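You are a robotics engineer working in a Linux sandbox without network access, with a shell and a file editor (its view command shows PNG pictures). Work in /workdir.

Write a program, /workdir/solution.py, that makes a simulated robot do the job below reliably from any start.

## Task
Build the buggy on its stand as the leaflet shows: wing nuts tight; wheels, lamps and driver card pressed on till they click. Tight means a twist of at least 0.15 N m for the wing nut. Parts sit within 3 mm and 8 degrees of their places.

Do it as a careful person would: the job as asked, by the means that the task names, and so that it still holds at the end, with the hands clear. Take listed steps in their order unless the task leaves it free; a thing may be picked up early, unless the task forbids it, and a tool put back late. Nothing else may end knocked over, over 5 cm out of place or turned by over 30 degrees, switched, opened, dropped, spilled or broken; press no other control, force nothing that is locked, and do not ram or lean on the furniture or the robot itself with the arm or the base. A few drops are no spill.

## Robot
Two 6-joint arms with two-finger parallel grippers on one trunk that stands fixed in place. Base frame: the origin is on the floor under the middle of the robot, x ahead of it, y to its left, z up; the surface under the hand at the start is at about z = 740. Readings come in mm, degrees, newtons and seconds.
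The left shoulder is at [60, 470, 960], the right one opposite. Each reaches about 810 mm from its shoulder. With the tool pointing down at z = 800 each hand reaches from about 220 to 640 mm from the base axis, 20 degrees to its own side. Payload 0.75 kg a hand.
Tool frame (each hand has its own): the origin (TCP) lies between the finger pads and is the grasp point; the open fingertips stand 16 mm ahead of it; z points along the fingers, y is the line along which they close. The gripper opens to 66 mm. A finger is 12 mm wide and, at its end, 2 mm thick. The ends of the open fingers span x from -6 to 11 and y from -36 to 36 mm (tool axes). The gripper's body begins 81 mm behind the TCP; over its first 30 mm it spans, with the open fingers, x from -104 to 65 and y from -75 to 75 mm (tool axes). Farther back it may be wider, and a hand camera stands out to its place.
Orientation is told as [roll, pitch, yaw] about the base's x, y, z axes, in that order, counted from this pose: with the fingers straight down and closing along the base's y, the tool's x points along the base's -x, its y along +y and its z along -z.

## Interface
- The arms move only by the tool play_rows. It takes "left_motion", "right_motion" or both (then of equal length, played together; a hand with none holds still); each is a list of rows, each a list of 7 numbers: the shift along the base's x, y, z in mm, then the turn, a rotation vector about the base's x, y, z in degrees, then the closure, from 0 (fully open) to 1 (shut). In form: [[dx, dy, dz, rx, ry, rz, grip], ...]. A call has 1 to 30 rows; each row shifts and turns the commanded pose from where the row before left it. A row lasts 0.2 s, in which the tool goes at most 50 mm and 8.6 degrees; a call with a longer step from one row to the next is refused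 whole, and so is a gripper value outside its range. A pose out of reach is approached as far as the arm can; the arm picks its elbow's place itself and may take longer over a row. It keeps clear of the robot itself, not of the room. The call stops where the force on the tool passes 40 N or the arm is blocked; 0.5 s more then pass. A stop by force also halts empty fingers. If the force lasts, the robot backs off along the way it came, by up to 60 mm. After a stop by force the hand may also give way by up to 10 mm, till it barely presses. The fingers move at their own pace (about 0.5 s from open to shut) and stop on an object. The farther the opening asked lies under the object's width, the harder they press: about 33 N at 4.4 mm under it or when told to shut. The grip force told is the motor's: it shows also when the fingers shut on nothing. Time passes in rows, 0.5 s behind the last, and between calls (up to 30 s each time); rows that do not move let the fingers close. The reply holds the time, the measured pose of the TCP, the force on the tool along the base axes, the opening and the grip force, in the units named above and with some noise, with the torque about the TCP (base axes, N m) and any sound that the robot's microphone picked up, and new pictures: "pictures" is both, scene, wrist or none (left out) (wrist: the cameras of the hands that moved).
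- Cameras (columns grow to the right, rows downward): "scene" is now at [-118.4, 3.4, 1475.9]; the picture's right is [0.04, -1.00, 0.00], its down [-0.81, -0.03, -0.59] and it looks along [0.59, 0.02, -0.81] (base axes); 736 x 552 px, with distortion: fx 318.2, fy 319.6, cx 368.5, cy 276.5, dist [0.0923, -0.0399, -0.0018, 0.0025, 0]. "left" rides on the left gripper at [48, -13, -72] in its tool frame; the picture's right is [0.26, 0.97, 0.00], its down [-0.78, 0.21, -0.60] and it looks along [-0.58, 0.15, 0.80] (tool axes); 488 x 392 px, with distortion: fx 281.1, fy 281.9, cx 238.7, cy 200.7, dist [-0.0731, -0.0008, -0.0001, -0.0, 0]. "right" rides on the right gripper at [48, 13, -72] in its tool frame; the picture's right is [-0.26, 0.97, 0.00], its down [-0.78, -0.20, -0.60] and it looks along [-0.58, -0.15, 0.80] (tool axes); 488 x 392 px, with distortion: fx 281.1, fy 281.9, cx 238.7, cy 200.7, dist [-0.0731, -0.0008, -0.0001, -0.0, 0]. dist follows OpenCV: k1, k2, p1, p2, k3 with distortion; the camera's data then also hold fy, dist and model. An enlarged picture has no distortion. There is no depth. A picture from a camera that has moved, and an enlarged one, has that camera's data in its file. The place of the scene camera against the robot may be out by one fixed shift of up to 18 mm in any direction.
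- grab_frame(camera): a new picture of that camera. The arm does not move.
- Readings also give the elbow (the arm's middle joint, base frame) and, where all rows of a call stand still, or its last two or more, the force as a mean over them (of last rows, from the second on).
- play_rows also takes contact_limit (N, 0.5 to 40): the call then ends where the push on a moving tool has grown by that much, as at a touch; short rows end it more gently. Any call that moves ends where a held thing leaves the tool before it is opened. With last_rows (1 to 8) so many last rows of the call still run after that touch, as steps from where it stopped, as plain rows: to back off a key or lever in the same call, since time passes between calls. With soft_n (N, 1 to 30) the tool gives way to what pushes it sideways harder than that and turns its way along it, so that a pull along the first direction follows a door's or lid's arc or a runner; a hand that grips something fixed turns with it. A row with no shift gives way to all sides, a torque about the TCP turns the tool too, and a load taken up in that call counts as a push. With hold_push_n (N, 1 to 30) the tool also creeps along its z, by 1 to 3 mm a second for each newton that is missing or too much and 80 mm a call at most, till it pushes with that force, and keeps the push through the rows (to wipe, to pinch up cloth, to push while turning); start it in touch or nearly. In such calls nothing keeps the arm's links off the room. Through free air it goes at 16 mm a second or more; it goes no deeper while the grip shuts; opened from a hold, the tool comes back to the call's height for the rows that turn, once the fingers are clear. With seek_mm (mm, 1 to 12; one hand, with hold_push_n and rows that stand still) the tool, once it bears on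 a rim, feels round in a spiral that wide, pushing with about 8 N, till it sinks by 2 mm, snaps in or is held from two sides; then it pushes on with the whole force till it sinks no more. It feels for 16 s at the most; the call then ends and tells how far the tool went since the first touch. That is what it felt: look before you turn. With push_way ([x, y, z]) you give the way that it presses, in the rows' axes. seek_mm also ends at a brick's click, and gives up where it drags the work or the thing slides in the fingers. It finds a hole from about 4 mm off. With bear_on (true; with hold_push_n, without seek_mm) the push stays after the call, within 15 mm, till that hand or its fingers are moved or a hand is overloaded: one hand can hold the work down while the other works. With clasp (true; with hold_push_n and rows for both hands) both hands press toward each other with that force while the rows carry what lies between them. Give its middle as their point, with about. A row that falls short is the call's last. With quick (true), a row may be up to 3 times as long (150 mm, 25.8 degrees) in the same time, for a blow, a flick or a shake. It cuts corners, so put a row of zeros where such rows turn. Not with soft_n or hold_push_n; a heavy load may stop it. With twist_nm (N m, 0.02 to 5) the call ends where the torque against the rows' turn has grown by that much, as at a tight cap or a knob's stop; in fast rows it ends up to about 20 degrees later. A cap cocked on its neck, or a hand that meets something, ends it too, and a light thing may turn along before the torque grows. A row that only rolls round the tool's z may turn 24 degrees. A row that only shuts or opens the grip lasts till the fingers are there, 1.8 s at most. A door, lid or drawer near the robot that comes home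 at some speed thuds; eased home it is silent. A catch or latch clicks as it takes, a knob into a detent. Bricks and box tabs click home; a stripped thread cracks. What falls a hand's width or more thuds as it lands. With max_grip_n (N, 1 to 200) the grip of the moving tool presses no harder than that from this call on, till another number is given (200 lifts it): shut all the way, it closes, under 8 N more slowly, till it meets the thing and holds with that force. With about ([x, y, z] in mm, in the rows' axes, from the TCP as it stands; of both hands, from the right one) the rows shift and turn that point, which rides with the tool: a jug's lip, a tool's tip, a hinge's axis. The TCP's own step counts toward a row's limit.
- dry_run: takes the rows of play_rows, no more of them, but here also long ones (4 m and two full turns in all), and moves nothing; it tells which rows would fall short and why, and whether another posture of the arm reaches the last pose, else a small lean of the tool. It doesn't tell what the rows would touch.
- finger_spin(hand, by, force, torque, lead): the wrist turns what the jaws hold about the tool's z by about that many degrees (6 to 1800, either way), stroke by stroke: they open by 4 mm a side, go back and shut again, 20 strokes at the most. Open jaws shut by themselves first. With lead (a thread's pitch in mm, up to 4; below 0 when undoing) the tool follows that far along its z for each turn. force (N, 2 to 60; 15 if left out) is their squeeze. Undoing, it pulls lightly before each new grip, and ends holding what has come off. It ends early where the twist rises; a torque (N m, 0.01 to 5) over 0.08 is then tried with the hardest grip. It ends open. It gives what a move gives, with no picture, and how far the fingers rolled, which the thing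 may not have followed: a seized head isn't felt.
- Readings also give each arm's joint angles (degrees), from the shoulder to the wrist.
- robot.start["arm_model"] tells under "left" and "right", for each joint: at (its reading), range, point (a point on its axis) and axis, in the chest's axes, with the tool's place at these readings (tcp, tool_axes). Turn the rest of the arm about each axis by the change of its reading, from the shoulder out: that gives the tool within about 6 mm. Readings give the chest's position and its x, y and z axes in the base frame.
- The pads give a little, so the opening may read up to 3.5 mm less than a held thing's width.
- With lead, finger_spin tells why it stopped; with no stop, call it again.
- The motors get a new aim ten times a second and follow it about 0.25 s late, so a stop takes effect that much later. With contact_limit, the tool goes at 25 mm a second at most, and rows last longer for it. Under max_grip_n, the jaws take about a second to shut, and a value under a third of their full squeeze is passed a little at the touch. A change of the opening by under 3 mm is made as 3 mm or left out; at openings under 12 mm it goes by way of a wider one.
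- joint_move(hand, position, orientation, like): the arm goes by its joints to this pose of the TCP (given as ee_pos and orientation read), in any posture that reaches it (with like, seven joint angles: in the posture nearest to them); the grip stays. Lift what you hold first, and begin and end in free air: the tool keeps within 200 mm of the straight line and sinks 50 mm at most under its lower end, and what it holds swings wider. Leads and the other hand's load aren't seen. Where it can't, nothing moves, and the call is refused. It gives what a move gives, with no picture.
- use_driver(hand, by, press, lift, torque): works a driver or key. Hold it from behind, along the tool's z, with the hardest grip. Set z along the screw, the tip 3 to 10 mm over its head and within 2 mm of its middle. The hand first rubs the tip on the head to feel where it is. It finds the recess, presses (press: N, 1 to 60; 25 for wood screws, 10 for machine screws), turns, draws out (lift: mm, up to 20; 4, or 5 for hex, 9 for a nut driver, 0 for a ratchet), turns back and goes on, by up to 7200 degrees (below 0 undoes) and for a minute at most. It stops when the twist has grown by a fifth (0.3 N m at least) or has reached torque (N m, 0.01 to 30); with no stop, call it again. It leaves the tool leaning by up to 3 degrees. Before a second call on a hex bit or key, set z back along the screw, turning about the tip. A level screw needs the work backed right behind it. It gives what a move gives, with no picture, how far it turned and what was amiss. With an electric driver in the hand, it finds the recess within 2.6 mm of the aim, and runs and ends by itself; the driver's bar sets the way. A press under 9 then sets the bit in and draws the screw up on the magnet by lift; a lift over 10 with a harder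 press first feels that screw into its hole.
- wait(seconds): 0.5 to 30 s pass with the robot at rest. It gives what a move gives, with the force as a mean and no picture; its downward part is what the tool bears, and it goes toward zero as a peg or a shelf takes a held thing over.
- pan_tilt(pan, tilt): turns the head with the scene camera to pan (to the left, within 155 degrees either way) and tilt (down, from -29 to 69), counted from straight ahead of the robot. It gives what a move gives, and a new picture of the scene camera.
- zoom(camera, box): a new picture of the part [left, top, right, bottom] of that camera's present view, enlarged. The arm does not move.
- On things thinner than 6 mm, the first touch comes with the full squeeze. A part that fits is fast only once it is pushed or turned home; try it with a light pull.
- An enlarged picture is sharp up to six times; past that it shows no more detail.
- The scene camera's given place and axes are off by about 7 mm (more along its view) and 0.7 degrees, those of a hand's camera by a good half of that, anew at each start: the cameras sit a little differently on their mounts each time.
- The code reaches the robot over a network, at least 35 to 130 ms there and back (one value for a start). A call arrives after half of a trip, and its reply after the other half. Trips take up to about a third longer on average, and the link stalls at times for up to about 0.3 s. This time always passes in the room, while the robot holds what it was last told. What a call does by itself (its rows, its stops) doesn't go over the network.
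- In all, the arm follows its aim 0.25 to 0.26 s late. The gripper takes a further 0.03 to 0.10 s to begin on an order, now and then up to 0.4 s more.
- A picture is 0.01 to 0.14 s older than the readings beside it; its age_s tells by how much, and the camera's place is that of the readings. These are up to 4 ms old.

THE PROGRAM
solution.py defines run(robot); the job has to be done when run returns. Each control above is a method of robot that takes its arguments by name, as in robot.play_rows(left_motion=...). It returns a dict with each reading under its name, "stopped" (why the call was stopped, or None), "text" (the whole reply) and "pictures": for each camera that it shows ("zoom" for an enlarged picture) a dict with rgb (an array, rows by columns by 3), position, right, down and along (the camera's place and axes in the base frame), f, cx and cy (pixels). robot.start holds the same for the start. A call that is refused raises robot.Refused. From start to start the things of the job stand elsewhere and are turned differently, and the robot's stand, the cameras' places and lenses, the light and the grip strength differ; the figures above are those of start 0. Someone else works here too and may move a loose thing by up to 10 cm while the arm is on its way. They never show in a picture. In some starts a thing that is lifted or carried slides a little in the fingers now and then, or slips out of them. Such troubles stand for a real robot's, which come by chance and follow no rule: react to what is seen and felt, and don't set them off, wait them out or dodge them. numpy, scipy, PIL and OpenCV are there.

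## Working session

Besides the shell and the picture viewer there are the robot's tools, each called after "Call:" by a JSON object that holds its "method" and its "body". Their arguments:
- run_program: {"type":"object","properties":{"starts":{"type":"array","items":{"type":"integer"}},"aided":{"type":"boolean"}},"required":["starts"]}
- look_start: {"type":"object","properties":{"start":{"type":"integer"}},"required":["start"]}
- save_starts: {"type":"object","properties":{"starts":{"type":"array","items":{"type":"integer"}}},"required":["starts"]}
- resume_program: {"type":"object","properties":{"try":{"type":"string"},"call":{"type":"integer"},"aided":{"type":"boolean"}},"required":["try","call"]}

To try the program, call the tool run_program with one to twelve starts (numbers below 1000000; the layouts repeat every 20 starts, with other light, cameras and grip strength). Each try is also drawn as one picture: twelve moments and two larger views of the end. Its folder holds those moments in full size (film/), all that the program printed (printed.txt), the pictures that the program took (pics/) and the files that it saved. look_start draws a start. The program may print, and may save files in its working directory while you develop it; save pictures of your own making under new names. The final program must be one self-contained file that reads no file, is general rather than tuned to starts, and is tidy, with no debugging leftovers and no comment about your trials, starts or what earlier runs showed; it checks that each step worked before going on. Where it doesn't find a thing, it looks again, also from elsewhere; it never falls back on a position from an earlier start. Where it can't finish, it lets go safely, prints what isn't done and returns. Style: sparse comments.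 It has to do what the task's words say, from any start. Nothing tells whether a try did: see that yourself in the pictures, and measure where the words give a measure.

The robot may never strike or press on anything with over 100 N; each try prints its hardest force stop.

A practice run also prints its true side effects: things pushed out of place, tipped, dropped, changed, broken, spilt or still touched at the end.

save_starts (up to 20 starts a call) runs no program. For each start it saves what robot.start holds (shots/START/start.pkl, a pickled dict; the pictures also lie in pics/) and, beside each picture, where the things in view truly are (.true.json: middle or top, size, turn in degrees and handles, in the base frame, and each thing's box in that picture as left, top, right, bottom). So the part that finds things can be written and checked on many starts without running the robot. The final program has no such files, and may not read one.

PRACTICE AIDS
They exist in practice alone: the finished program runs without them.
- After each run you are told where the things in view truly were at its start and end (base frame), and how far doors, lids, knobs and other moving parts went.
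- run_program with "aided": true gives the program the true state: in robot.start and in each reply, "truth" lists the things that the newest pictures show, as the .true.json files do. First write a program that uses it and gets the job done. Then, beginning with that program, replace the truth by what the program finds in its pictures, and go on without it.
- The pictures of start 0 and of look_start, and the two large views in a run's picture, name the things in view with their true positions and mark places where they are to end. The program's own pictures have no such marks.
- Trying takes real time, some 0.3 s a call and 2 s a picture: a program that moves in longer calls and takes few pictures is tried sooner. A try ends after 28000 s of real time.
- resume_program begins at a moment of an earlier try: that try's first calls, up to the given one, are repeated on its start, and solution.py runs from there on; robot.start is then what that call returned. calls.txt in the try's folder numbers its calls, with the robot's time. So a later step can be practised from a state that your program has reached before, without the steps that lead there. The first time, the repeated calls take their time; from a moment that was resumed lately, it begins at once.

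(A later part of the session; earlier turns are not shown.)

```bash
cd /workdir; ls; wc -l src/*
```

```text
__pycache__
build.py
cfg.json
crop.py
dev.py
dev0.py
dev1.py
dev2.py
e1.py
e10.py
e11.py
e2.py
e3.py
e4.py
e5.py
e6.py
e7.py
e8.py
e9.py
ed.py
est.py
kin.py
lib.py
pics
plot.py
pmodel.py
runs
shots
show.py
solution.py
src
start0
t1.py
t10.py
t11.py
t12.py
t13.py
t14.py
t15.py
t16.py
t17.py
t18.py
t19.py
t2.py
t20.py
t21.py
t22.py
t23.py
t24.py
t25.py
t26.py
t27.py
t28.py
t29.py
t3.py
t30.py
t31.py
t32.py
t33.py
t34.py
t35.py
t36.py
t37.py
t38.py
t39.py
t4.py
t5.py
t6.py
t7.py
t8.py
t9.py
tmp
tools_m.py
   77 src/10_math.py
  121 src/20_solids.py
  205 src/30_vision.py
  187 src/40_models.py
  104 src/45_hand.py
  252 src/50_find.py
  185 src/60_plan.py
  329 src/70_arm.py
  112 src/75_cell.py
  216 src/80_skills.py
   83 src/82_screw.py
   14 src/90_main.py
 1885 total
```

```bash
cd /workdir; cat src/10_math.py src/20_solids.py src/40_models.py
```

```text
import math

import cv2
import numpy as np
from scipy.optimize import linprog, nnls
from scipy.spatial.transform import Rotation

X, Y, Z = np.eye(3)
RAD = math.pi / 180
DOWN = np.diag([-1.0, 1.0, -1.0])


def vec(*a):
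    return np.array(a, float)


def norm(v):
    return float(np.linalg.norm(v))


def unit(v):
    return v / max(norm(v), 1e-12)


def rot(v):
    return cv2.Rodrigues(np.asarray(v, float) * RAD)[0]


def rotvec(R):
    v = vec(R[2, 1] - R[1, 2], R[0, 2] - R[2, 0], R[1, 0] - R[0, 1])
    a = math.atan2(norm(v), R[0, 0] + R[1, 1] + R[2, 2] - 1)
    return unit(v) * a / RAD if a < 3 else Rotation.from_matrix(R).as_rotvec(degrees=True)


def angle(a, b):
    return math.degrees(math.acos(min(1.0, max(-1.0, float(unit(a) @ unit(b))))))


def pose(p=(0, 0, 0), R=None):
    T = np.eye(4)
    T[:3, 3] = p
    if R is not None:
        T[:3, :3] = R
    return T


def inv(T):
    return pose(-T[:3, :3].T @ T[:3, 3], T[:3, :3].T)


def apply(T, P):
    return np.asarray(P, float) @ T[:3, :3].T + T[:3, 3]


def shifted(T, d):
    return pose(T[:3, 3] + d, T[:3, :3])


def motion(d, about):
    """Rigid motion by shift d[:3] and turn d[3:] about a point."""
    R = rot(d[3:])
    return pose(about + d[:3] - R @ about, R)


def between(A, B, about=None):
    """The shift and turn that take pose A to pose B."""
    about = A[:3, 3] if about is None else about
    M = B @ inv(A)
    return np.r_[apply(M, about) - about, rotvec(M[:3, :3])]


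def spread(shift, turn, R=np.eye(3)):
    """Square root of a pose covariance, from deviations along the axes of R."""
    L = np.zeros((6, 6))
    L[:3, :3] = R * (np.ones(3) * shift)
    L[3:, 3:] = R * (np.ones(3) * turn)
    return L
# ---------------------------------------------------------------- solids

class Solid:
    """A convex solid lofted through rings of points."""

    def __init__(self, rings, colour, curved=False, trust=1.0):
        V = np.array(rings, float)
        K, N = V.shape[:2]
        self.points, self.colour, self.trust = V.reshape(-1, 3), vec(*colour), trust
        self.centre = (self.points.min(0) + self.points.max(0)) / 2
        self.radius = np.linalg.norm(self.points - self.centre, axis=1).max()
        W = np.roll(V, -1, 1)
        n = np.cross(W[1:] - V[:-1], V[1:] - W[:-1]).reshape(-1, 3)
        on = np.r_[V[:-1].reshape(-1, 3), V[0, :1], V[-1, :1]]
        n = np.r_[n, [np.cross(V[k], W[k]).sum(0) for k in (0, -1)]]
        n /= np.linalg.norm(n, axis=1)[:, None]
        n *= np.sign(((on - self.points.mean(0)) * n).sum(1))[:, None]
        self.n, self.d = n, (n * on).sum(1)
        side = np.arange((K - 1) * N).reshape(K - 1, N)
        caps = np.full((1, N), (K - 1) * N)
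        self.a = np.r_[V.reshape(-1, 3), V[:-1].reshape(-1, 3)]
        self.b = np.r_[W.reshape(-1, 3), V[1:].reshape(-1, 3)]
        self.n1 = n[np.r_[np.r_[caps, side].ravel(), side.ravel()]]
        self.n2 = n[np.r_[np.r_[side, caps + 1].ravel(), np.roll(side, 1, 1).ravel()]]
        self.smooth = np.full(len(self.a), curved)
        self.smooth[:N] = self.smooth[(K - 1) * N:K * N] = False


AXES = {'x': [2, 0, 1], 'y': [0, 2, 1], 'z': [0, 1, 2]}


def prism(outline, lo, hi, colour, axis='z', **kw):
    return Solid([np.c_[outline, np.full(len(outline), h)][:, AXES[axis]] for h in (lo, hi)], colour, **kw)


def box(x0, x1, y0, y1, z0, z1, colour, **kw):
    return prism([(x0, y0), (x1, y0), (x1, y1), (x0, y1)], z0, z1, colour, **kw)


def lathe(at, profile, colour, axis='z', sides=20, **kw):
    t = np.arange(sides) * 2 * math.pi / sides
    grow = 2 / (1 + math.cos(math.pi / sides))
    rings = [np.c_[at[0] + grow * r * np.cos(t), at[1] + grow * r * np.sin(t), np.full(sides, h)] for r, h in profile]
    return Solid([ring[:, AXES[axis]] for ring in rings], colour, curved=True, **kw)


def rod(at, r, lo, hi, colour, axis='z', **kw):
    return lathe(at, [(r, lo), (r, hi)], colour, axis, **kw)


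def skin(solid, gap):
    """Points all over a solid that has two rings."""
    low, high = np.split(solid.points, 2)
    points = []
    for t in np.linspace(0, 1, int(np.linalg.norm(high - low, axis=1).max() / gap) + 2):
        ring = low + (high - low) * t
        for size in np.linspace(1, 0, int(solid.radius / 2 / gap) + 2 if t in (0, 1) else 1):
            loop = ring.mean(0) + (ring - ring.mean(0)) * size
            for a, b in zip(loop, np.roll(loop, -1, 0)):
                points.append(np.linspace(a, b, int(norm(b - a) / gap) + 1, endpoint=False))
    points = np.concatenate(points)
    return points[np.unique(np.rint(points / gap * 3), axis=0, return_index=True)[1]]


class Shape:
    """Convex solids, and lines drawn on level ground, in one frame."""

    def __init__(self, solids, lines=(), shiny=False):
        self.solids, self.shiny = solids, shiny
        self.centres = np.array([s.centre for s in solids])
        self.radii = np.array([s.radius for s in solids])
        self.points = np.concatenate([s.points for s in solids])
        self.los, self.his = [np.array([f(s.points, 0) for s in solids]) for f in (np.min, np.max)]
        self.lo, self.hi = self.los.min(0), self.his.max(0)
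        self.centre = (self.lo + self.hi) / 2
        self.radius = np.linalg.norm(self.points - self.centre, axis=1).max()
        cols = [np.concatenate([getattr(s, k) for s in solids]) for k in ('a', 'b', 'n1', 'n2', 'smooth')]
        cols.append(np.concatenate([np.full(len(s.a), s.trust) for s in solids]))
        cols.append(np.zeros(len(cols[0]), bool))
        if len(lines):
            L, m = np.array(lines, float), len(lines)
            up = np.tile(Z, (m, 1))
            more = [L[:, 0], L[:, 1], up, up, np.zeros(m, bool), np.ones(m), np.ones(m, bool)]
            cols = [np.concatenate(c) for c in zip(cols, more)]
        a, b = cols[:2]
        cuts = np.ceil(np.linalg.norm(b - a, axis=1) / 16 + 1e-9).astype(int) * (cols[5] > 0)
        i = np.repeat(np.arange(len(a)), cuts)
        k = np.arange(len(i)) - np.repeat(np.cumsum(cuts) - cuts, cuts)
        step = (b - a)[i] / cuts[i, None]
        self.source, self.span = i, np.c_[k, k + 1] / cuts[i, None]
        self.a, self.b = a[i] + step * k[:, None], a[i] + step * (k[:, None] + 1)
        self.n1, self.n2, self.smooth, self.trust, self.line = [c[i] for c in cols[2:]]


def cast(things, origin, rays, shade=0.34):
    """Distance, shaded colour and index of the first thing that each unit ray meets."""
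    dist = np.full(len(rays), np.inf)
    colour = np.full((len(rays), 3), 128.0)
    who = np.full(len(rays), -1)
    for k, (shape, T) in enumerate(things):
        R = T[:3, :3]
        o, D = (origin - T[:3, 3]) @ R, rays @ R
        c = shape.centre - o
        near = np.nonzero(c @ c - np.maximum(D @ c, 0) ** 2 < shape.radius ** 2)[0]
        if not len(near):
            continue
        C = shape.centres - o
        close = (C * C).sum(1) - np.maximum(D[near] @ C.T, 0) ** 2 < shape.radii ** 2
        for j in np.nonzero(close.any(0))[0]:
            s, i = shape.solids[j], near[close[:, j]]
            slope = D[i] @ s.n.T
            slope[slope == 0] = 1e-12
            t = (s.d - s.n @ o) / slope
            entry = np.where(slope < 0, t, -np.inf)
            face = entry.argmax(1)
            t_in = entry[np.arange(len(i)), face]
            hit = (t_in < np.where(slope > 0, t, np.inf).min(1)) & (t_in > 0) & (t_in < dist[i])
            i = i[hit]
            dist[i], who[i] = t_in[hit], k
            colour[i] = s.colour * (1 - shade + shade * np.maximum(s.n[face[hit]] @ R[2], 0))[:, None]
    return dist, colour, who
# ---------------------------------------------------------------- the kit
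# Lengths are in mm. The world frame is the board's: origin on the middle of the mat, x away from the robot.

BLUE, TAN, DARK, TYRE, RED = (65, 100, 150), (190, 170, 120), (58, 58, 64), (48, 46, 46), (130, 36, 42)
YELLOW, STEEL, WHITE, TEAL = (218, 172, 38), (125, 128, 133), (210, 208, 202), (64, 136, 141)
GREEN, AMBER, GREY, HOLE = (55, 120, 75), (215, 118, 30), (92, 92, 98), (18, 20, 24)
GOLD, PINK, TABLE, GRIPPER = (225, 185, 70), (130, 100, 112), (122, 122, 124), (40, 40, 43)
MAT, TABLE_Z, MAT_HEIGHT = vec(170, 420), -9.0, 749.0
MAST_HOLDER = vec(116.2, -341, 0)
BOTH = (1, -1)


def walls(x, y, hx, hy, wx, wy, h, colour):
    return [box(x - hx, x + hx, y - hy, y - hy + wy, 0, h, colour), box(x - hx, x + hx, y + hy - wy, y + hy, 0, h, colour),
            box(x - hx, x - hx + wx, y - hy + wy, y + hy - wy, 0, h, colour),
            box(x + hx - wx, x + hx, y - hy + wy, y + hy - wy, 0, h, colour)]


def block(x, y, hx, hy, z0, z1, colour, **kw):
    return box(x - hx, x + hx, y - hy, y + hy, z0, z1, colour, **kw)


def rounded(x0, x1, hy, z0, z1, c, colour):
    def ring(i, z):
        a, b, y, k = x0 + i, x1 - i, hy - i, c - 0.586 * i
        return [(a + k, -y, z), (b - k, -y, z), (b, k - y, z), (b, y - k, z), (b - k, y, z), (a + k, y, z), (a, y - k, z),
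                (a, k - y, z)]
    solid = Solid([ring(c, z0), ring(0, z0 + c), ring(0, z1 - c), ring(c, z1)], colour)
    solid.smooth[:] = True
    return solid


def make_board():
    solids = [block(0, 0, *MAT, -0.3, 0, BLUE), block(0, 0, *MAT, TABLE_Z, -0.3, TAN, trust=0.1),
              box(-220, 500, -700, 680, -40, TABLE_Z, TABLE, trust=0), rod(MAST_HOLDER, 10, 0, 15.7, TAN)]
    for s in BOTH:
        solids += [block(20.3 + s * 109.2, 0, 3.6, 20, 0, 20, TAN), block(20.3, s * 49.3, 20, 2.9, 0, 20, TAN),
                   block(35.6 + s * 3.5, -351.2, 2, 17, 0, 7.7, TAN), block(18.3, 341.3 + s * 25.1, 48.3, 3, 0, 8, TAN)]
        solids += [block(x + s * 16, y, 1.7, 11, 0, 5, TAN, trust=0.2) for x in (-102, -12) for y in (134.2, -134.2)]
    return Shape(solids, [[(x, -400, 0), (x, 400, 0)] for x in range(-160, 161, 20)] +
                 [[(-160, y, 0), (160, y, 0)] for y in range(-400, 401, 20)])


def make_chassis():
    solids = [block(0, 0, 105.2, 46, -4, 0, TAN), rod((91.9, 0), 8, 0, 15, DARK), rod((91.9, 0), 4.4, 15, 15.02, HOLE)]
    solids += walls(-18.15, 0, 4.8, 18.8, 3.3, 2, 7.7, (250, 248, 240)) + walls(15.1, 0, 11.85, 16.3, 2.5, 2.5, 9.85, DARK)
    for a in BOTH:
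        solids += [block(a * 55.5, 0, 5.8, 17.9, 0, 21.5, DARK), rod((a * 55.5, 0), 2.5, 21.5, 39, STEEL, sides=12, trust=0.5),
                   rod((-94.7, a * 30), 2.45, 0, 18.5, (110, 110, 110), sides=12, trust=0.5)]
        for b in BOTH:
            solids += walls(a * 41.85, b * 33.2, 34.95, 12.65, 2.6, 2.6, 5.6, DARK)
            solids.append(rod((a * 55.5, b * 13.55), 2, 21.5, 28, STEEL, sides=12, trust=0.2))
    return Shape(solids)


BOARD, CHASSIS = make_board(), make_chassis()
ON_STAND = pose((20.3, 0, 21))


def turns(axis, step, span=360):
    return [rot(axis * a) for a in np.arange(0, span, step)]


class Kind:
    """A type of part.

    rests: the ways it lies on a flat, of which the first `steady` are fit to set it down in.
    pinches: (point, closing axis, width, how far the fingertips pass the point).
    twins: turns that leave it the same.
    keys: the points that have to line up with its seat.
    """

    def __init__(self, name, solids, rests, steady, pinches, twins=(np.eye(3),), axis=None, keys=((0, 0, 0),)):
        self.name, self.steady, self.pinches, self.axis = name, steady, pinches, axis
        self.shape = Shape(solids, shiny=all(tuple(s.colour) == STEEL for s in solids))
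        self.twins, self.keys = np.array([pose(R=R) for R in twins]), vec(*keys)
        self.outline = skin(box(*np.c_[self.shape.lo, self.shape.hi].ravel(), DARK), 6)
        self.rests = [pose(-(R @ solids[0].centre) * (1, 1, 0) - Z * (self.shape.points @ R[2]).min(), R) for R in rests]

    def turn(self, A, B):
        """The least angle between two poses of such a part."""
        trace = np.einsum('ij,nji->n', A[:3, :3].T @ B[:3, :3], self.twins[:, :3, :3]).max()
        return math.degrees(math.acos(np.clip((trace - 1) / 2, -1, 1)))


def make_motor():
    t = np.linspace(-1, 1, 5) * math.asin(0.77)
    can = [(10 * s * math.sin(a), 10 * s * math.cos(a)) for s in BOTH for a in t]
    solids = [rounded(-10.9, 26, 9.35, -11.2, 11.2, 1.2, YELLOW), box(42.7, 46.1, -8.3, 8.3, -10.2, 10.2, WHITE, trust=0.4),
              prism(can, 26, 45, (138, 152, 162), 'x', curved=True, trust=0.4),
              prism(can, 45, 50.2, (150, 154, 156), 'x', curved=True, trust=0.4),
              rod((0, 0), 4.5, 50.2, 52.4, (150, 154, 156), 'x', sides=12, trust=0.3),
              rod((0, 0), 4.2, 9.35, 14.5, (180, 135, 20), 'y', sides=16),
              lathe((0, 0), [(2.7, 14.5), (2.7, 22), (2, 23.2)], (195, 190, 190), 'y', sides=12)]
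    pinches = [((x, 0, z), Y, 18.7, 0) for x, h in ((13, 2), (20, 2), (21, 5.5), (-6, 6.5)) for z in (-h, h)]
    pinches += [((35.5, 0, 0), Y, 15.4, 1), ((18, 0, 0), Z, 22.4, 2)]
    return Kind('motor', solids, [np.eye(3), rot(X * 180), rot(X * 90), rot(Y * -90), rot(X * -55), rot(X * -125)], 3, pinches,
                keys=[(-10, 0, 0), (46, 0, 0)])


def make_plank(name, hx, hy, hz, holes, colour):
    solids = [block(0, 0, hx, hy, -hz, hz, colour)] + [rod((0, y), r, -hz - 0.02, hz + 0.02, HOLE, sides=16) for y, r in holes]
    pinches = [((0, y, 0), X, 2 * hx, 1.5) for y in (0, 8, -8, 20, -20, 32, -32)] + [((0, 0, 0), Z, 2 * hz, 1.5)]
    pinches += [((0, y, 0), unit(vec(hx, 0, z)), 2 * math.hypot(hx, hz), 2.5) for y in (0, 8, -8) for z in (-hz, hz)]
    return Kind(name, solids, [np.eye(3), rot(Y * 90)], 2, pinches, [np.eye(3), rot(X * 180), rot(Y * 180), rot(Z * 180)],
                keys=[(0, y, 0) for y, _ in holes[-2:]])


def make_nut():
    wing = [(5, 1.2), (7, 1.2), (14, 7.2), (14, 15), (10.2, 16), (4.2, 7.2)]
    solids = [rod((0, 0), 5.8, 0, 7.2, STEEL, sides=16), rod((0, 0), 2.8, -0.02, 7.22, STEEL, sides=16)]
    solids += [prism([(s * x, z) for x, z in wing], -1.2, 1.2, STEEL, 'y') for s in BOTH]
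    rests = [np.eye(3), rot(X * 90), rot(X * 113), rot(Y * 130.6)]
    return Kind('wing nut', solids, rests, 2, [((0, 0, 10.5), X, 28, 0.7), ((0, 0, 4.5), Y, 11.2, 0.5)], turns(Z, 180))


def make_wheel():
    solids = [rod((0, 0), 6.8, -8.9, 8.8, RED, 'y', sides=16), rod((0, 0), 22.4, 5.5, 8.9, RED, 'y', sides=32),
              rod((0, 0), 3.2, -8.92, -8.8, (60, 18, 20), 'y', sides=12, trust=0.5)]
    for k in range(12):
        t = (k + np.linspace(0, 1, 4)) * 30 * RAD
        arc = np.c_[np.cos(t), np.sin(t)]
        solids.append(prism(np.r_[arc * 26.05, arc[[3, 0]] * 22.3], -7.8, 7.8, TYRE, 'y', curved=True))
    return Kind('wheel', solids, [rot(X * -90), np.eye(3), rot(X * 87)], 1, [((0, 0, 0), X, 52, 4)], turns(Y, 15), axis=Y)


def make_lamp():
    solids = [rod((0, 0), 7, 0, 8.9, (198, 196, 192)),
              lathe((0, 0), [(6.9, 8.9), (6.8, 12), (5.3, 15), (3.1, 17), (1, 17.8)], AMBER, sides=16)]
    return Kind('lamp', solids, [np.eye(3), rot(Y * 90)], 2, [((0, 0, 7.5), Y, 14, 1.5)], turns(Z, 15), axis=Z)


def make_card():
    solids = [block(0, 0, 0.8, 15.1, 0, 42.2, GREEN), block(0, 0, 6, 9.2, 22.5, 40.5, (66, 66, 72))]
    solids += [block(0, (k - 2.5) * 4.7, 0.83, 1.4, 1, 9.3, GOLD, trust=0.5) for k in range(6)]
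    pinches = [((0, 0, 31.5), X, 12, 1.5), ((0, 0, 31.5), Y, 30.2, 1), ((0, 0, 22), Y, 30.2, 1)]
    return Kind('driver card', solids, [rot(Y * 90), rot(Y * 103), rot(X * 90)], 1, pinches, turns(Z, 180),
                keys=[(0, 15, 0), (0, -15, 0)])


def make_battery():
    solids = [rounded(-8.7, 8.7, 13.1, 0, 44.8, 0.6, (32, 40, 54)), block(0, 0, 8.73, 12.5, 30.4, 44, (40, 130, 85)),
              block(0, 0, 8.1, 13.13, 30.4, 44, (40, 130, 85), trust=0.3)]
    solids += [rod((0, s * 6.5), 3.4, 44.8, 48, (100, 100, 105), sides=12, trust=0.3) for s in BOTH]
    pinches = [((0, 0, z), axis, width, 1) for z in (24, 36) for axis, width in ((X, 17.4), (Y, 26.2))]
    return Kind('battery', solids, [np.eye(3), rot(Y * 90), rot(X * 90)], 3, pinches, turns(Z, 180),
                keys=[(0, 13, 0), (0, -13, 0)])


def make_mast():
    solids = [rod((0, 0), 4, 0, 104.5, (135, 122, 92), sides=16), rod((0, 0), 4.05, 82, 102, PINK, sides=16, trust=0.4),
              box(4, 30, -0.5, 0.5, 82, 102, PINK)]
    pinches = [((0, 0, z), R @ X, 8, 3) for z in (36, 66) for R in turns(Z, 15, 180)] + [((0, 0, 66), X, 8, 1.5)]
    return Kind('flag mast', solids, [rot(X * 90), rot(X * -90), np.eye(3)], 2, pinches)


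MOTOR, NUT, WHEEL, LAMP = make_motor(), make_nut(), make_wheel(), make_lamp()
CARD, BATTERY, MAST = make_card(), make_battery(), make_mast()
BAR = make_plank('clamp bar', 8, 42, 3, [(0, 3), (13.55, 2.65), (-13.55, 2.65)], TEAL)
BUMPER = make_plank('bumper', 9, 46, 6, [(30, 3.15), (-30, 3.15)], GREY)


class Seat:
    """Where a part belongs on the chassis: it enters along `way` and goes in by `travel`."""

    def __init__(self, name, kind, at, travel, R=None, way=-Z, click=False, drop=0.0, room=0.5):
        self.name, self.kind, self.T, self.travel, self.way, self.click = name, kind, pose(at, R), travel, way, click
        self.drop, self.room = drop, room
        self.part = None

    def fuss(self, arm, T):
        return 0


def make_seats():
    """The seats in the leaflet's order."""
    ends, sides = {1: 'rear', -1: 'front'}, {1: 'left', -1: 'right'}
    corners = [(a, b, f'{ends[a]} {sides[b]}') for a in BOTH for b in BOTH]
    seats = [Seat(f'{name} motor', MOTOR, (a * 62.6, b * 33.2, 11.2), 5.6, np.diag([-a, b, -a * b]), room=1.2) for a, b, name in corners]
    seats += [Seat(f'{ends[a]} clamp bar', BAR, (a * 55.5, 0, 25.4), 16.6) for a in BOTH]
    seats += [Seat(f'{ends[a]} wing nut', NUT, (a * 55.5, 0, 28.4), 10.6, drop=6) for a in BOTH]
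    seats += [Seat(f'{name} wheel', WHEEL, (a * 62.6, b * 56.8, 11.2), 8.5, np.diag([b, b, 1]), -b * Y, True)
              for a, b, name in corners]
    seats.append(Seat('bumper', BUMPER, (-94.7, 0, 6), 18.5, drop=8))
    seats += [Seat(f'{sides[b]} lamp', LAMP, (-94.7, b * 30, 12), 6.5, click=True) for b in BOTH]
    return seats + [Seat('driver card', CARD, (-18.15, 0, 0), 7.7, click=True), Seat('battery', BATTERY, (15.1, 0, 0), 9.85),
                    Seat('flag mast', MAST, (91.9, 0, 0), 15)]
```

```bash
cd /workdir; cat src/45_hand.py src/70_arm.py
```

```text
# ---------------------------------------------------------------- gripper and arm geometry

TIP = vec(4.2, 0, 16)
WIDE = 66.0
LENS = vec(48, 0, -72)
UPPER, FORE, HAND, CROOK = math.hypot(59.55, 300), 300.0, 199.75, math.degrees(math.atan2(59.55, 300))
STIFFNESS = vec(0.75, 4.6, 4.0, 1.36, 0.645, 0.55)  # N m for a degree
LIMITS = np.array([[-175, 175], [-104, 70], [2, 178], [-175, 175], [10, 126], [-175, 175]], float)


def make_finger(s):
    blade = Solid([[(-0.9, 0, 16), (9.2, 0, 16), (9.2, s * 1.5, 16), (-0.9, s * 1.5, 16)],
                   [(-19.6, s * 5.2, -33), (18.4, s * 5.2, -33), (18.4, s * 23.5, -33), (-19.6, s * 23.5, -33)]], GRIPPER)
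    blade.smooth[:] = True
    bulge = [(-19.9, -33), (18.4, -33), (27, -40), (31, -48), (27, -57), (-24, -57), (-29, -48)]
    return Shape([blade, prism(bulge, s * 5, s * 29, GRIPPER, 'y', trust=0), box(-22, 21, s * 6, s * 28, -74, -57, GRIPPER, trust=0)])


FINGERS = {s: make_finger(s) for s in BOTH}
PALM = Shape([box(-22, 20, -75, 75, -102, -73, GRIPPER), box(-33, 20, -60, 60, -102, -90, GRIPPER),
              box(38, 68, -28, 28, -96, -66, GRIPPER), box(18, 60, -22, 22, -120, -90, GRIPPER),
              box(-38, 18, -20, 20, -134, -100, GRIPPER), box(-115, -38, -24, 24, -140, -93, GRIPPER),
              box(-28, 28, -36, 36, -230, -134, GRIPPER)])
FINGER_SKIN = np.concatenate([skin(s, gap) for s, gap in zip(FINGERS[1].solids, (3.5, 9, 12))])
PALM_SKIN = np.concatenate([skin(s, 14) for s in PALM.solids])


def hand_points(opening):
    one = FINGER_SKIN + Y * opening / 2
    return np.r_[one, one * (1, -1, 1), PALM_SKIN]


# The farther from the fingertips, the less well a point's place is known.
HAND_SLACK = np.clip((10 - hand_points(0)[:, 2]) * 0.055, 0, 7)


def finger_things(T, opening):
    return [(FINGERS[s], T @ pose(s * Y * opening / 2)) for s in BOTH]


def clearance(points, things, slack=0.0, enough=8.0):
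    """The least distance from the points, less their slack, to the things; no more than `enough`."""
    least, reach = enough, enough + np.max(slack)
    slack = np.broadcast_to(slack, len(points))
    lo, hi = points.min(0) - reach, points.max(0) + reach
    for shape, T in things:
        c = apply(T, shape.centre)
        if norm(c - np.clip(c, lo, hi)) > shape.radius:
            continue
        P = (points - T[:3, 3]) @ T[:3, :3]
        near = ((P > shape.lo - reach) & (P < shape.hi + reach)).all(1)
        if not near.any():
            continue
        P, give = P[near], slack[near]
        for j in np.nonzero(((shape.los < P.max(0) + reach) & (shape.his > P.min(0) - reach)).all(1))[0]:
            s = shape.solids[j]
            least = min(least, ((P @ s.n.T - s.d).max(1) - give).min())
    return float(least)


def about_z(a):
    c, s = math.cos(a * RAD), math.sin(a * RAD)
    return np.array([[c, -s, 0], [s, c, 0], [0, 0, 1]])


def about_y(a):
    c, s = math.cos(a * RAD), math.sin(a * RAD)
    return np.array([[c, 0, s], [0, 1, 0], [-s, 0, c]])


def forward(side, q):
    """The tool's pose in the base frame, and its Jacobian about the TCP for degrees."""
    shoulder = vec(60, 470 * side, 960)
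    A = about_z(-side * q[0])
    B = A @ about_y(q[1])
    C = B @ about_y(q[2])
    D = C @ about_z(-side * q[3])
    R = D @ about_y(q[4]) @ about_z(-side * q[5])
    elbow = shoulder + B @ vec(59.55, 0, 300)
    wrist = elbow + C[:, 2] * FORE
    tcp = wrist + R[:, 2] * HAND
    axes = np.array([-side * Z, A[:, 1], A[:, 1], -side * C[:, 2], D[:, 1], -side * R[:, 2]])
    levers = tcp - np.array([shoulder, shoulder, elbow, wrist, wrist, wrist])
    return pose(tcp, R), np.c_[np.cross(axes, levers) * RAD, axes].T


def inverse(side, T):
    """Joint angles for one or many tool poses in the base frame, and the wrist's distance from the shoulder."""
    R = T[..., :3, :3]
    W = T[..., :3, 3] - R[..., 2] * HAND - vec(60, 470 * side, 960)
    d = np.linalg.norm(W, axis=-1)
    az, dip = np.arctan2(W[..., 1], W[..., 0]), np.arccos(W[..., 2] / d)
    a = np.arccos(np.clip((UPPER ** 2 + d ** 2 - FORE ** 2) / (2 * UPPER * d), -1, 1))
    b = np.arccos(np.clip((FORE ** 2 + d ** 2 - UPPER ** 2) / (2 * FORE * d), -1, 1))
    ca, sa, cb, sb = [v[..., None] for v in (np.cos(az), np.sin(az), np.cos(dip + b), np.sin(dip + b))]
    u, v, w = ca * R[..., 0, :] + sa * R[..., 1, :], ca * R[..., 1, :] - sa * R[..., 0, :], R[..., 2, :]
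    u, w = cb * u - sb * w, sb * u + cb * w
    q = [-side * az, dip - a - CROOK * RAD, a + b + CROOK * RAD, -side * np.arctan2(v[..., 2], u[..., 2]),
         np.arccos(np.clip(w[..., 2], -1, 1)), -side * np.arctan2(w[..., 1], -w[..., 0])]
    return np.stack(q, -1) / RAD, d


def within(q, d, margin=0.0, reach=603.0):
    return ((q >= LIMITS[:, 0] + margin) & (q <= LIMITS[:, 1] - margin)).all(-1) & (d < reach)
# ---------------------------------------------------------------- the arms

class Trouble(Exception):
    """A step cannot go on as it was planned."""


class Bearings:
    """A Kalman filter for the board's pose and for what each arm's readings miss."""
    ARM = np.r_[1.2, 1.2, 1.5, 2.5, 2.5, 2.5, 3, 3, 4, 0.7, 0.7, 0.7, 0.5, 1.2, 0.4, 2, 2, 2]
    DRIFT = vec(0.5, 0.5, 0.5, 0.15, 0.15, 0.15)

    def __init__(self, board):
        self.start, self.x = board, np.zeros(54)
        self.P = np.diag(np.r_[10, 10, 6, 0.5, 0.5, 1, self.ARM, self.DRIFT, self.ARM, self.DRIFT] ** 2)

    def own(self, side):
        return np.arange(24) + (6 if side > 0 else 30)

    def board(self, x=None):
        return motion((self.x if x is None else x)[:6], self.start[:3, 3]) @ self.start

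    def tool(self, side, q, x=None):
        """The true tool pose on the board at these joint readings."""
        e = (self.x if x is None else x)[self.own(side)]
        upper, fore = math.sin((q[1] + CROOK) * RAD), math.sin((q[1] + q[2]) * RAD)
        sag = np.r_[0, e[12] * (upper + 0.6 * fore - 1), e[13] * (fore - 0.9), e[14] * forward(side, q)[1][2, 3:5] / RAD / HAND, 0]
        T = shifted(forward(side, q + e[:6] + sag)[0], e[15:18]) @ pose(e[6:9], rot(e[9:12]))
        return inv(self.board(x)) @ motion(e[18:], T[:3, 3]) @ T

    def drift(self, side, way):
        """Forgets the local part of an arm's error as its joints travel."""
        i, keep = self.own(side)[18:], math.exp(-way / 30)
        self.x[i] *= keep
        self.P[i] *= keep
        self.P[:, i] *= keep
        self.P[i, i] += (1 - keep ** 2) * self.DRIFT ** 2

    def jolt(self, shift):
        self.P[[0, 1, 5], [0, 1, 5]] += vec(shift, shift, shift / 5) ** 2

    def doubt(self, side, q, about):
        """How the tool's pose about a point depends on the state, and its covariance."""
        T, H = self.tool(side, q), np.zeros((6, 54))
        for i in np.r_[:6, self.own(side)]:
            H[:, i] = between(T, self.tool(side, q, self.x + 0.01 * np.eye(54)[i]), about) / 0.01
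        return H, H @ self.P @ H.T

    def learn(self, H, before, change, after):
        gain = self.P @ H.T @ np.linalg.inv(before)
        self.x += gain @ change
        self.P += gain @ (after - before) @ gain.T


class Play:
    """Each joint rests anywhere within its band round its aim less its lead; both are learnt as the arm moves."""
    SCATTER = vec(0.06, 0.14, 0.12, 0.05, 0.06, 0.1)

    def __init__(self, side):
        self.side, self.x = side, vec(0, 0, 0, 0, 0, 0, 0.31, 0.76, 0.45, 0.1, 0.1, 0.3)
        self.P = np.diag(vec(0.08, 0.25, 0.15, 0.08, 0.1, 0.1, 0.06, 0.15, 0.1, 0.04, 0.04, 0.08) ** 2)

    @property
    def band(self):
        return np.maximum(self.x[6:], 0.03)

    def lead(self, q):
        upper, fore = math.sin((q[1] + CROOK) * RAD), math.sin((q[1] + q[2]) * RAD)
        return self.x[:6] - vec(0, 0.83 * upper + 0.5 * fore, 0.52 * fore, 0, 0, 0)

    def rest(self, q, aim):
        middle = aim - self.lead(q)
        return np.clip(q, middle - self.band, middle + self.band)

    def aims(self, q, aim, path):
        """The aims that lead the joints from q through a path."""
        found = []
        for goal in path:
            share = np.clip((goal - q) / self.SCATTER, -1, 1)
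            aim = goal + (aim - q) * (1 - abs(share)) + self.lead(goal) * abs(share) + self.band * share
            q = self.rest(q, aim)
            found.append(aim)
        return found

    def learn(self, before, aims, after):
        q, way, gone, edge = before, np.zeros(6), np.zeros(6), aims[-1].copy()
        for aim in aims:
            step = self.rest(q, aim) - q
            moved = abs(step) > 1e-6
            gone = np.where(step * way < 0, 0, gone) + abs(step)
            q, way, edge = q + step, np.where(moved, np.sign(step), way), np.where(moved, aim, edge)
        self.P[:6, :6] += np.diag(self.SCATTER ** 2) * min(1.5, 0.03 + 0.04 * norm((after - before)[:5]))
        i = np.nonzero(gone > 2 * self.SCATTER)[0]
        H = np.c_[np.eye(6), np.diag(way)][i]
        # The arm's own solution for a pose is a little off in its turn.
        S = 0.18 * np.linalg.inv(forward(self.side, after)[1])[i, 3:]
        C = np.linalg.inv(H @ self.P @ H.T + S @ S.T + np.diag(self.SCATTER[i] ** 2))
        miss = (edge - after - self.lead(after) - way * self.band)[i]
        gain = self.P @ H.T @ C / max(1, miss @ C @ miss / 20)
        self.x += gain @ miss
        self.P -= gain @ H @ self.P


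def line(A, B, pace, turn=6.0):
    """Poses from A to B, in steps of no more than `pace` mm and `turn` degrees."""
    d = between(A, B)
    n = int(max(norm(d[:3]) / pace, norm(d[3:]) / turn)) + 1
    return [motion(d * (k + 1) / n, A[:3, 3]) @ A for k in range(n)]


class Arm:
    """One arm with its gripper and camera. Tool poses are true poses on the board unless they are readings or aims."""

    def __init__(self, cell, name, side):
        self.cell, self.name, self.side, self.play = cell, name, side, Play(side)
        self.aim = self.q = self.mount = self.part = self.grasp = None
        self.closure, self.width, self.synced, self.parked = 0.0, 0.0, False, False

    def hear(self, reply):
        angles = Rotation.from_euler('xyz', reply[self.name + '_orientation'], degrees=True)
        self.read = pose(reply[self.name + '_ee_pos'], angles.as_matrix() @ DOWN)
        q = inverse(self.side, self.read)[0]
        if self.q is not None and self.cell.bearings:
            self.cell.bearings.drift(self.side, norm((q - self.q) * (1, 1, 1, 1, 1, 0.3)))
        self.q, self.opening = q, reply[self.name + '_grip_width']
        self.force, self.moment = vec(*reply[self.name + '_contact_force']), vec(*reply[self.name + '_moment'])

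    @property
    def board(self):
        return self.cell.bearings.board()

    @property
    def tool(self):
        return self.cell.bearings.tool(self.side, self.q)

    @property
    def load(self):
        """The pose of the part in the hand."""
        return self.tool @ inv(self.grasp)

    def joints(self, T):
        """The joint readings at which the tool is at T."""
        read = self.board @ T
        for _ in range(3):
            q = inverse(self.side, read)[0]
            read = forward(self.side, q)[0] @ inv(self.cell.bearings.tool(self.side, q)) @ T
        return inverse(self.side, read)[0]

    def body(self, T=None):
        """The hand, and what it holds, as things."""
        T = self.tool if T is None else T
        held = [(self.part.kind.shape, T @ inv(self.grasp))] if self.part else []
        return finger_things(T, max(self.opening, self.width if self.part else 0)) + held

    def send(self, aims, free=True, turn=8.4, **options):
        """Plays rows through these aims. Returns the reason for a stop, if there was one."""
        poses = [self.aim]
        for T in aims:
            poses += line(poses[-1], T, 48, turn)
        for k in range(0, len(poses) - 1, 30):
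            piece, before = poses[k:k + 31], self.q
            rows = [[*map(float, between(A, B)), self.closure] for A, B in zip(piece, piece[1:])]
            reply = self.cell.call('play_rows', pictures='none', **{self.name + '_motion': rows}, **options)
            self.aim, self.parked = piece[-1], False
            dev.move(self, before, piece, free, options)  #dev
            if reply['stopped'] or 'hold_push_n' in options:
                self.aim, self.synced = self.read, False
                return reply['stopped']
            if free:
                self.play.learn(before, list(inverse(self.side, np.array(piece[1:]))[0]), self.q)
        return None

    def follow(self, path, **options):
        aims = self.play.aims(self.q, inverse(self.side, self.aim)[0], path)
        return self.send([forward(self.side, np.clip(q, *LIMITS.T - vec(2, -2)[:, None]))[0] for q in aims], **options)

    def sync(self):
        """Gives the arm a known aim, near where it stands."""
        if not self.synced:
            self.aim = forward(self.side, self.q + self.play.lead(self.q))[0]
            angles = Rotation.from_matrix(self.aim[:3, :3] @ DOWN).as_euler('xyz', degrees=True)
            self.cell.call('joint_move', hand=self.name, position=self.aim[:3, 3].tolist(), orientation=angles.tolist())
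            self.synced = True

    def glide(self, *goals, pace=12.0, **options):
        """Goes straight through these poses."""
        poses = [self.tool]
        for T in goals:
            poses += line(poses[-1], T, pace)
        return self.follow([self.joints(T) for T in poses[1:]], **options)

    def steps(self, corners):
        path = []
        for a, b in zip(corners, corners[1:]):
            d = forward(self.side, (a + b) / 2)[1] @ (b - a)
            n = math.ceil(max(norm(d[:3]) / 40, norm(d[3:]) / 7.2, 1e-6))
            path += [a + (b - a) * (k + 1) / n for k in range(n)]
        return path

    def route(self, goal, things):
        """Joint readings from here to a goal, as high over the things as need be."""
        points = hand_points(max(self.opening, WIDE * (1 - self.closure)))[::2]
        if self.part:
            points = np.r_[points, apply(inv(self.grasp), self.part.kind.outline)]

        def room(q):
            return clearance(apply(self.cell.bearings.tool(self.side, q), points), things, 0, 22)

        best, first, last = None, room(self.q), room(goal)
        for lift in (0, 4, 8, 13, 19, 26):
            up = vec(0, -lift, 0, 0, lift, 0)
            path = self.steps([self.q, np.clip(self.q + up, *LIMITS.T), np.clip(goal + up, *LIMITS.T), goal])
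            gone = np.cumsum([norm((forward(self.side, b)[1] @ (b - a)) * (1, 1, 1, 2, 2, 2)) for a, b in zip([self.q] + path, path)])
            want = np.minimum(21, np.minimum(first - 1 + 0.2 * gone, last - 1 + 0.2 * (gone[-1] - gone)))
            short = max(w - room(q) for w, q in zip(want, path))
            if best is None or short < best[0] - 1:
                best = short, path
            if short <= 0:
                break
        return best[1]

    def travel(self, T):
        """Goes to a pose in free air, clear of everything on the way."""
        other = self.cell.other(self)
        if not other.parked and not other.part and other.closure < 1:
            other.park()
        self.go(self.joints(T))

    def go(self, goal):
        self.sync()
        other = self.cell.other(self)
        if self.cell.bearings:
            path = self.route(goal, self.cell.obstacles() + other.body() + [(PALM, other.tool)])
        else:
            path = self.steps([self.q, goal])
        before = ([self.q] + path)[-2]
        stopped = self.follow(path[:-1] + [before + (goal - before) * k for k in (0.6, 0.9, 1)])
        if stopped:
            raise Trouble(f'the {self.name} arm was stopped: {stopped}')

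    def park(self):
        self.go(inverse(self.side, pose((330, 490 * self.side, 1030), DOWN))[0])
        self.parked = True

    def slant(self, at, way, side=1):
        """A way to come to a point, near `way`, on which none of the three big joints stands still or turns back."""
        out = unit((at - apply(inv(self.board), vec(60, 470 * self.side, 960))) * (1, 1, 0))
        axes = np.array([-Z, out, side * np.cross(Z, out)])
        shares = axes @ way
        slant = np.where(abs(shares) < 0.4, 0.4, shares) @ axes
        return slant / (slant @ way)

    def onward(self, shift, slant):
        """The nearest to a shift that the arm can make with no big joint turning back from its way along the slant."""
        B = self.tool[:3, :3] @ self.read[:3, :3].T @ np.linalg.inv(np.linalg.inv(forward(self.side, self.q)[1])[:3, :3])
        B = B * np.sign(np.linalg.solve(B, slant))
        return B @ nnls(B, shift)[0]

    def creep(self, *shifts, **options):
        """Shifts the aim without turning it, which the arm follows best."""
        R = self.read[:3, :3] @ self.tool[:3, :3].T
        return self.send([shifted(self.aim, R @ d) for d in shifts], **options)

    def roll(self, degrees):
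        count = int(abs(degrees) / 22) + 1
        return self.send([self.aim @ pose(R=about_z(degrees * (k + 1) / count)) for k in range(count)], False, 24)

    def pushing(self, force, at):
        """What has to be added to the joints' aims for the hand to push with that force at a point."""
        R = self.read[:3, :3] @ self.tool[:3, :3].T
        force, lever = R @ force, R @ (at - self.tool[:3, 3])
        J = forward(self.side, self.q)[1]
        return (J[:3].T @ force / RAD + J[3:].T @ np.cross(lever, force)) / 1000 / STIFFNESS

    def settle(self, T, back, tolerance=1.1):
        """Brings the fingertips, which have come in against `back`, to their place at T."""
        for _ in range(4):
            off = apply(T, TIP) - apply(self.tool, TIP)
            if norm(off) < tolerance:
                return
            if norm(np.cross(off, back)) < 0.7 * tolerance and off @ back < 0:
                self.creep(-back * norm(off))
            else:
                self.glide(T)

    def grip(self, opening):
        self.closure = float(np.clip(1 - opening / WIDE, 0, 1))
        parked = self.parked
        self.send([self.aim], free=False)
        self.parked = parked

    def picture(self):
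        pic = self.cell.call('zoom', camera=self.name, box=[0, 0, *self.frame])['pictures']['zoom']
        return View(pic, self.tool @ self.mount)

    def calibrate(self, pic):
        """Finds where the camera sits on the hand, from the fingers in its picture."""
        self.frame = pic['rgb'].shape[1::-1]
        self.mount = inv(self.read) @ camera_pose(pic)
        view, fingers = View(pic, self.mount), finger_things(np.eye(4), self.opening)
        fit = track([view], fingers, [], self.mount[:3, 3], spread(4, 0.6))
        dev.note('mount', self.name, between(np.eye(4), fit.M, self.mount[:3, 3]), fit.quality)  #dev
        if fit.quality > 0.5:
            self.mount = inv(fit.M) @ self.mount

    def look(self):
        """Takes a picture, and learns from the board in it where the hand is."""
        cell, bearings = self.cell, self.cell.bearings
        view = self.picture()
        bearings.drift(self.side, 1.5)
        about = view.T[:3, 3].copy()
        calm, rng, best = bearings.P.copy(), np.random.default_rng(0), None
        for trial, jolt in enumerate((0, 0, 0, 3, 3, 8, 8, 0, 0, 8)):
            bearings.P = calm.copy()
            bearings.jolt(jolt)
            H, doubt = bearings.doubt(self.side, self.q, about)
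            fit = track([view], cell.fixed(), cell.things()[2:] + self.body(), about, np.linalg.cholesky(doubt),
                        z=rng.normal(size=6) * (trial > 0))
            if best is None or fit.quality > best[0].quality + 0.05:
                best = fit, H, doubt, bearings.P
            if fit.quality > 0.45 or fit.points < 40:
                break
        fit, H, doubt, P = best
        dev.note('look', self.name, -between(np.eye(4), fit.M, about), np.sqrt(np.diag(doubt)), fit.quality, fit.points, trial)  #dev
        view.sure = fit.quality > 0.33 and fit.points >= 40
        bearings.P = P if view.sure else calm
        if view.sure:
            bearings.learn(H, doubt, between(view.T, inv(fit.M) @ view.T), fit.cov)
            view.T = self.tool @ self.mount
        return view
```

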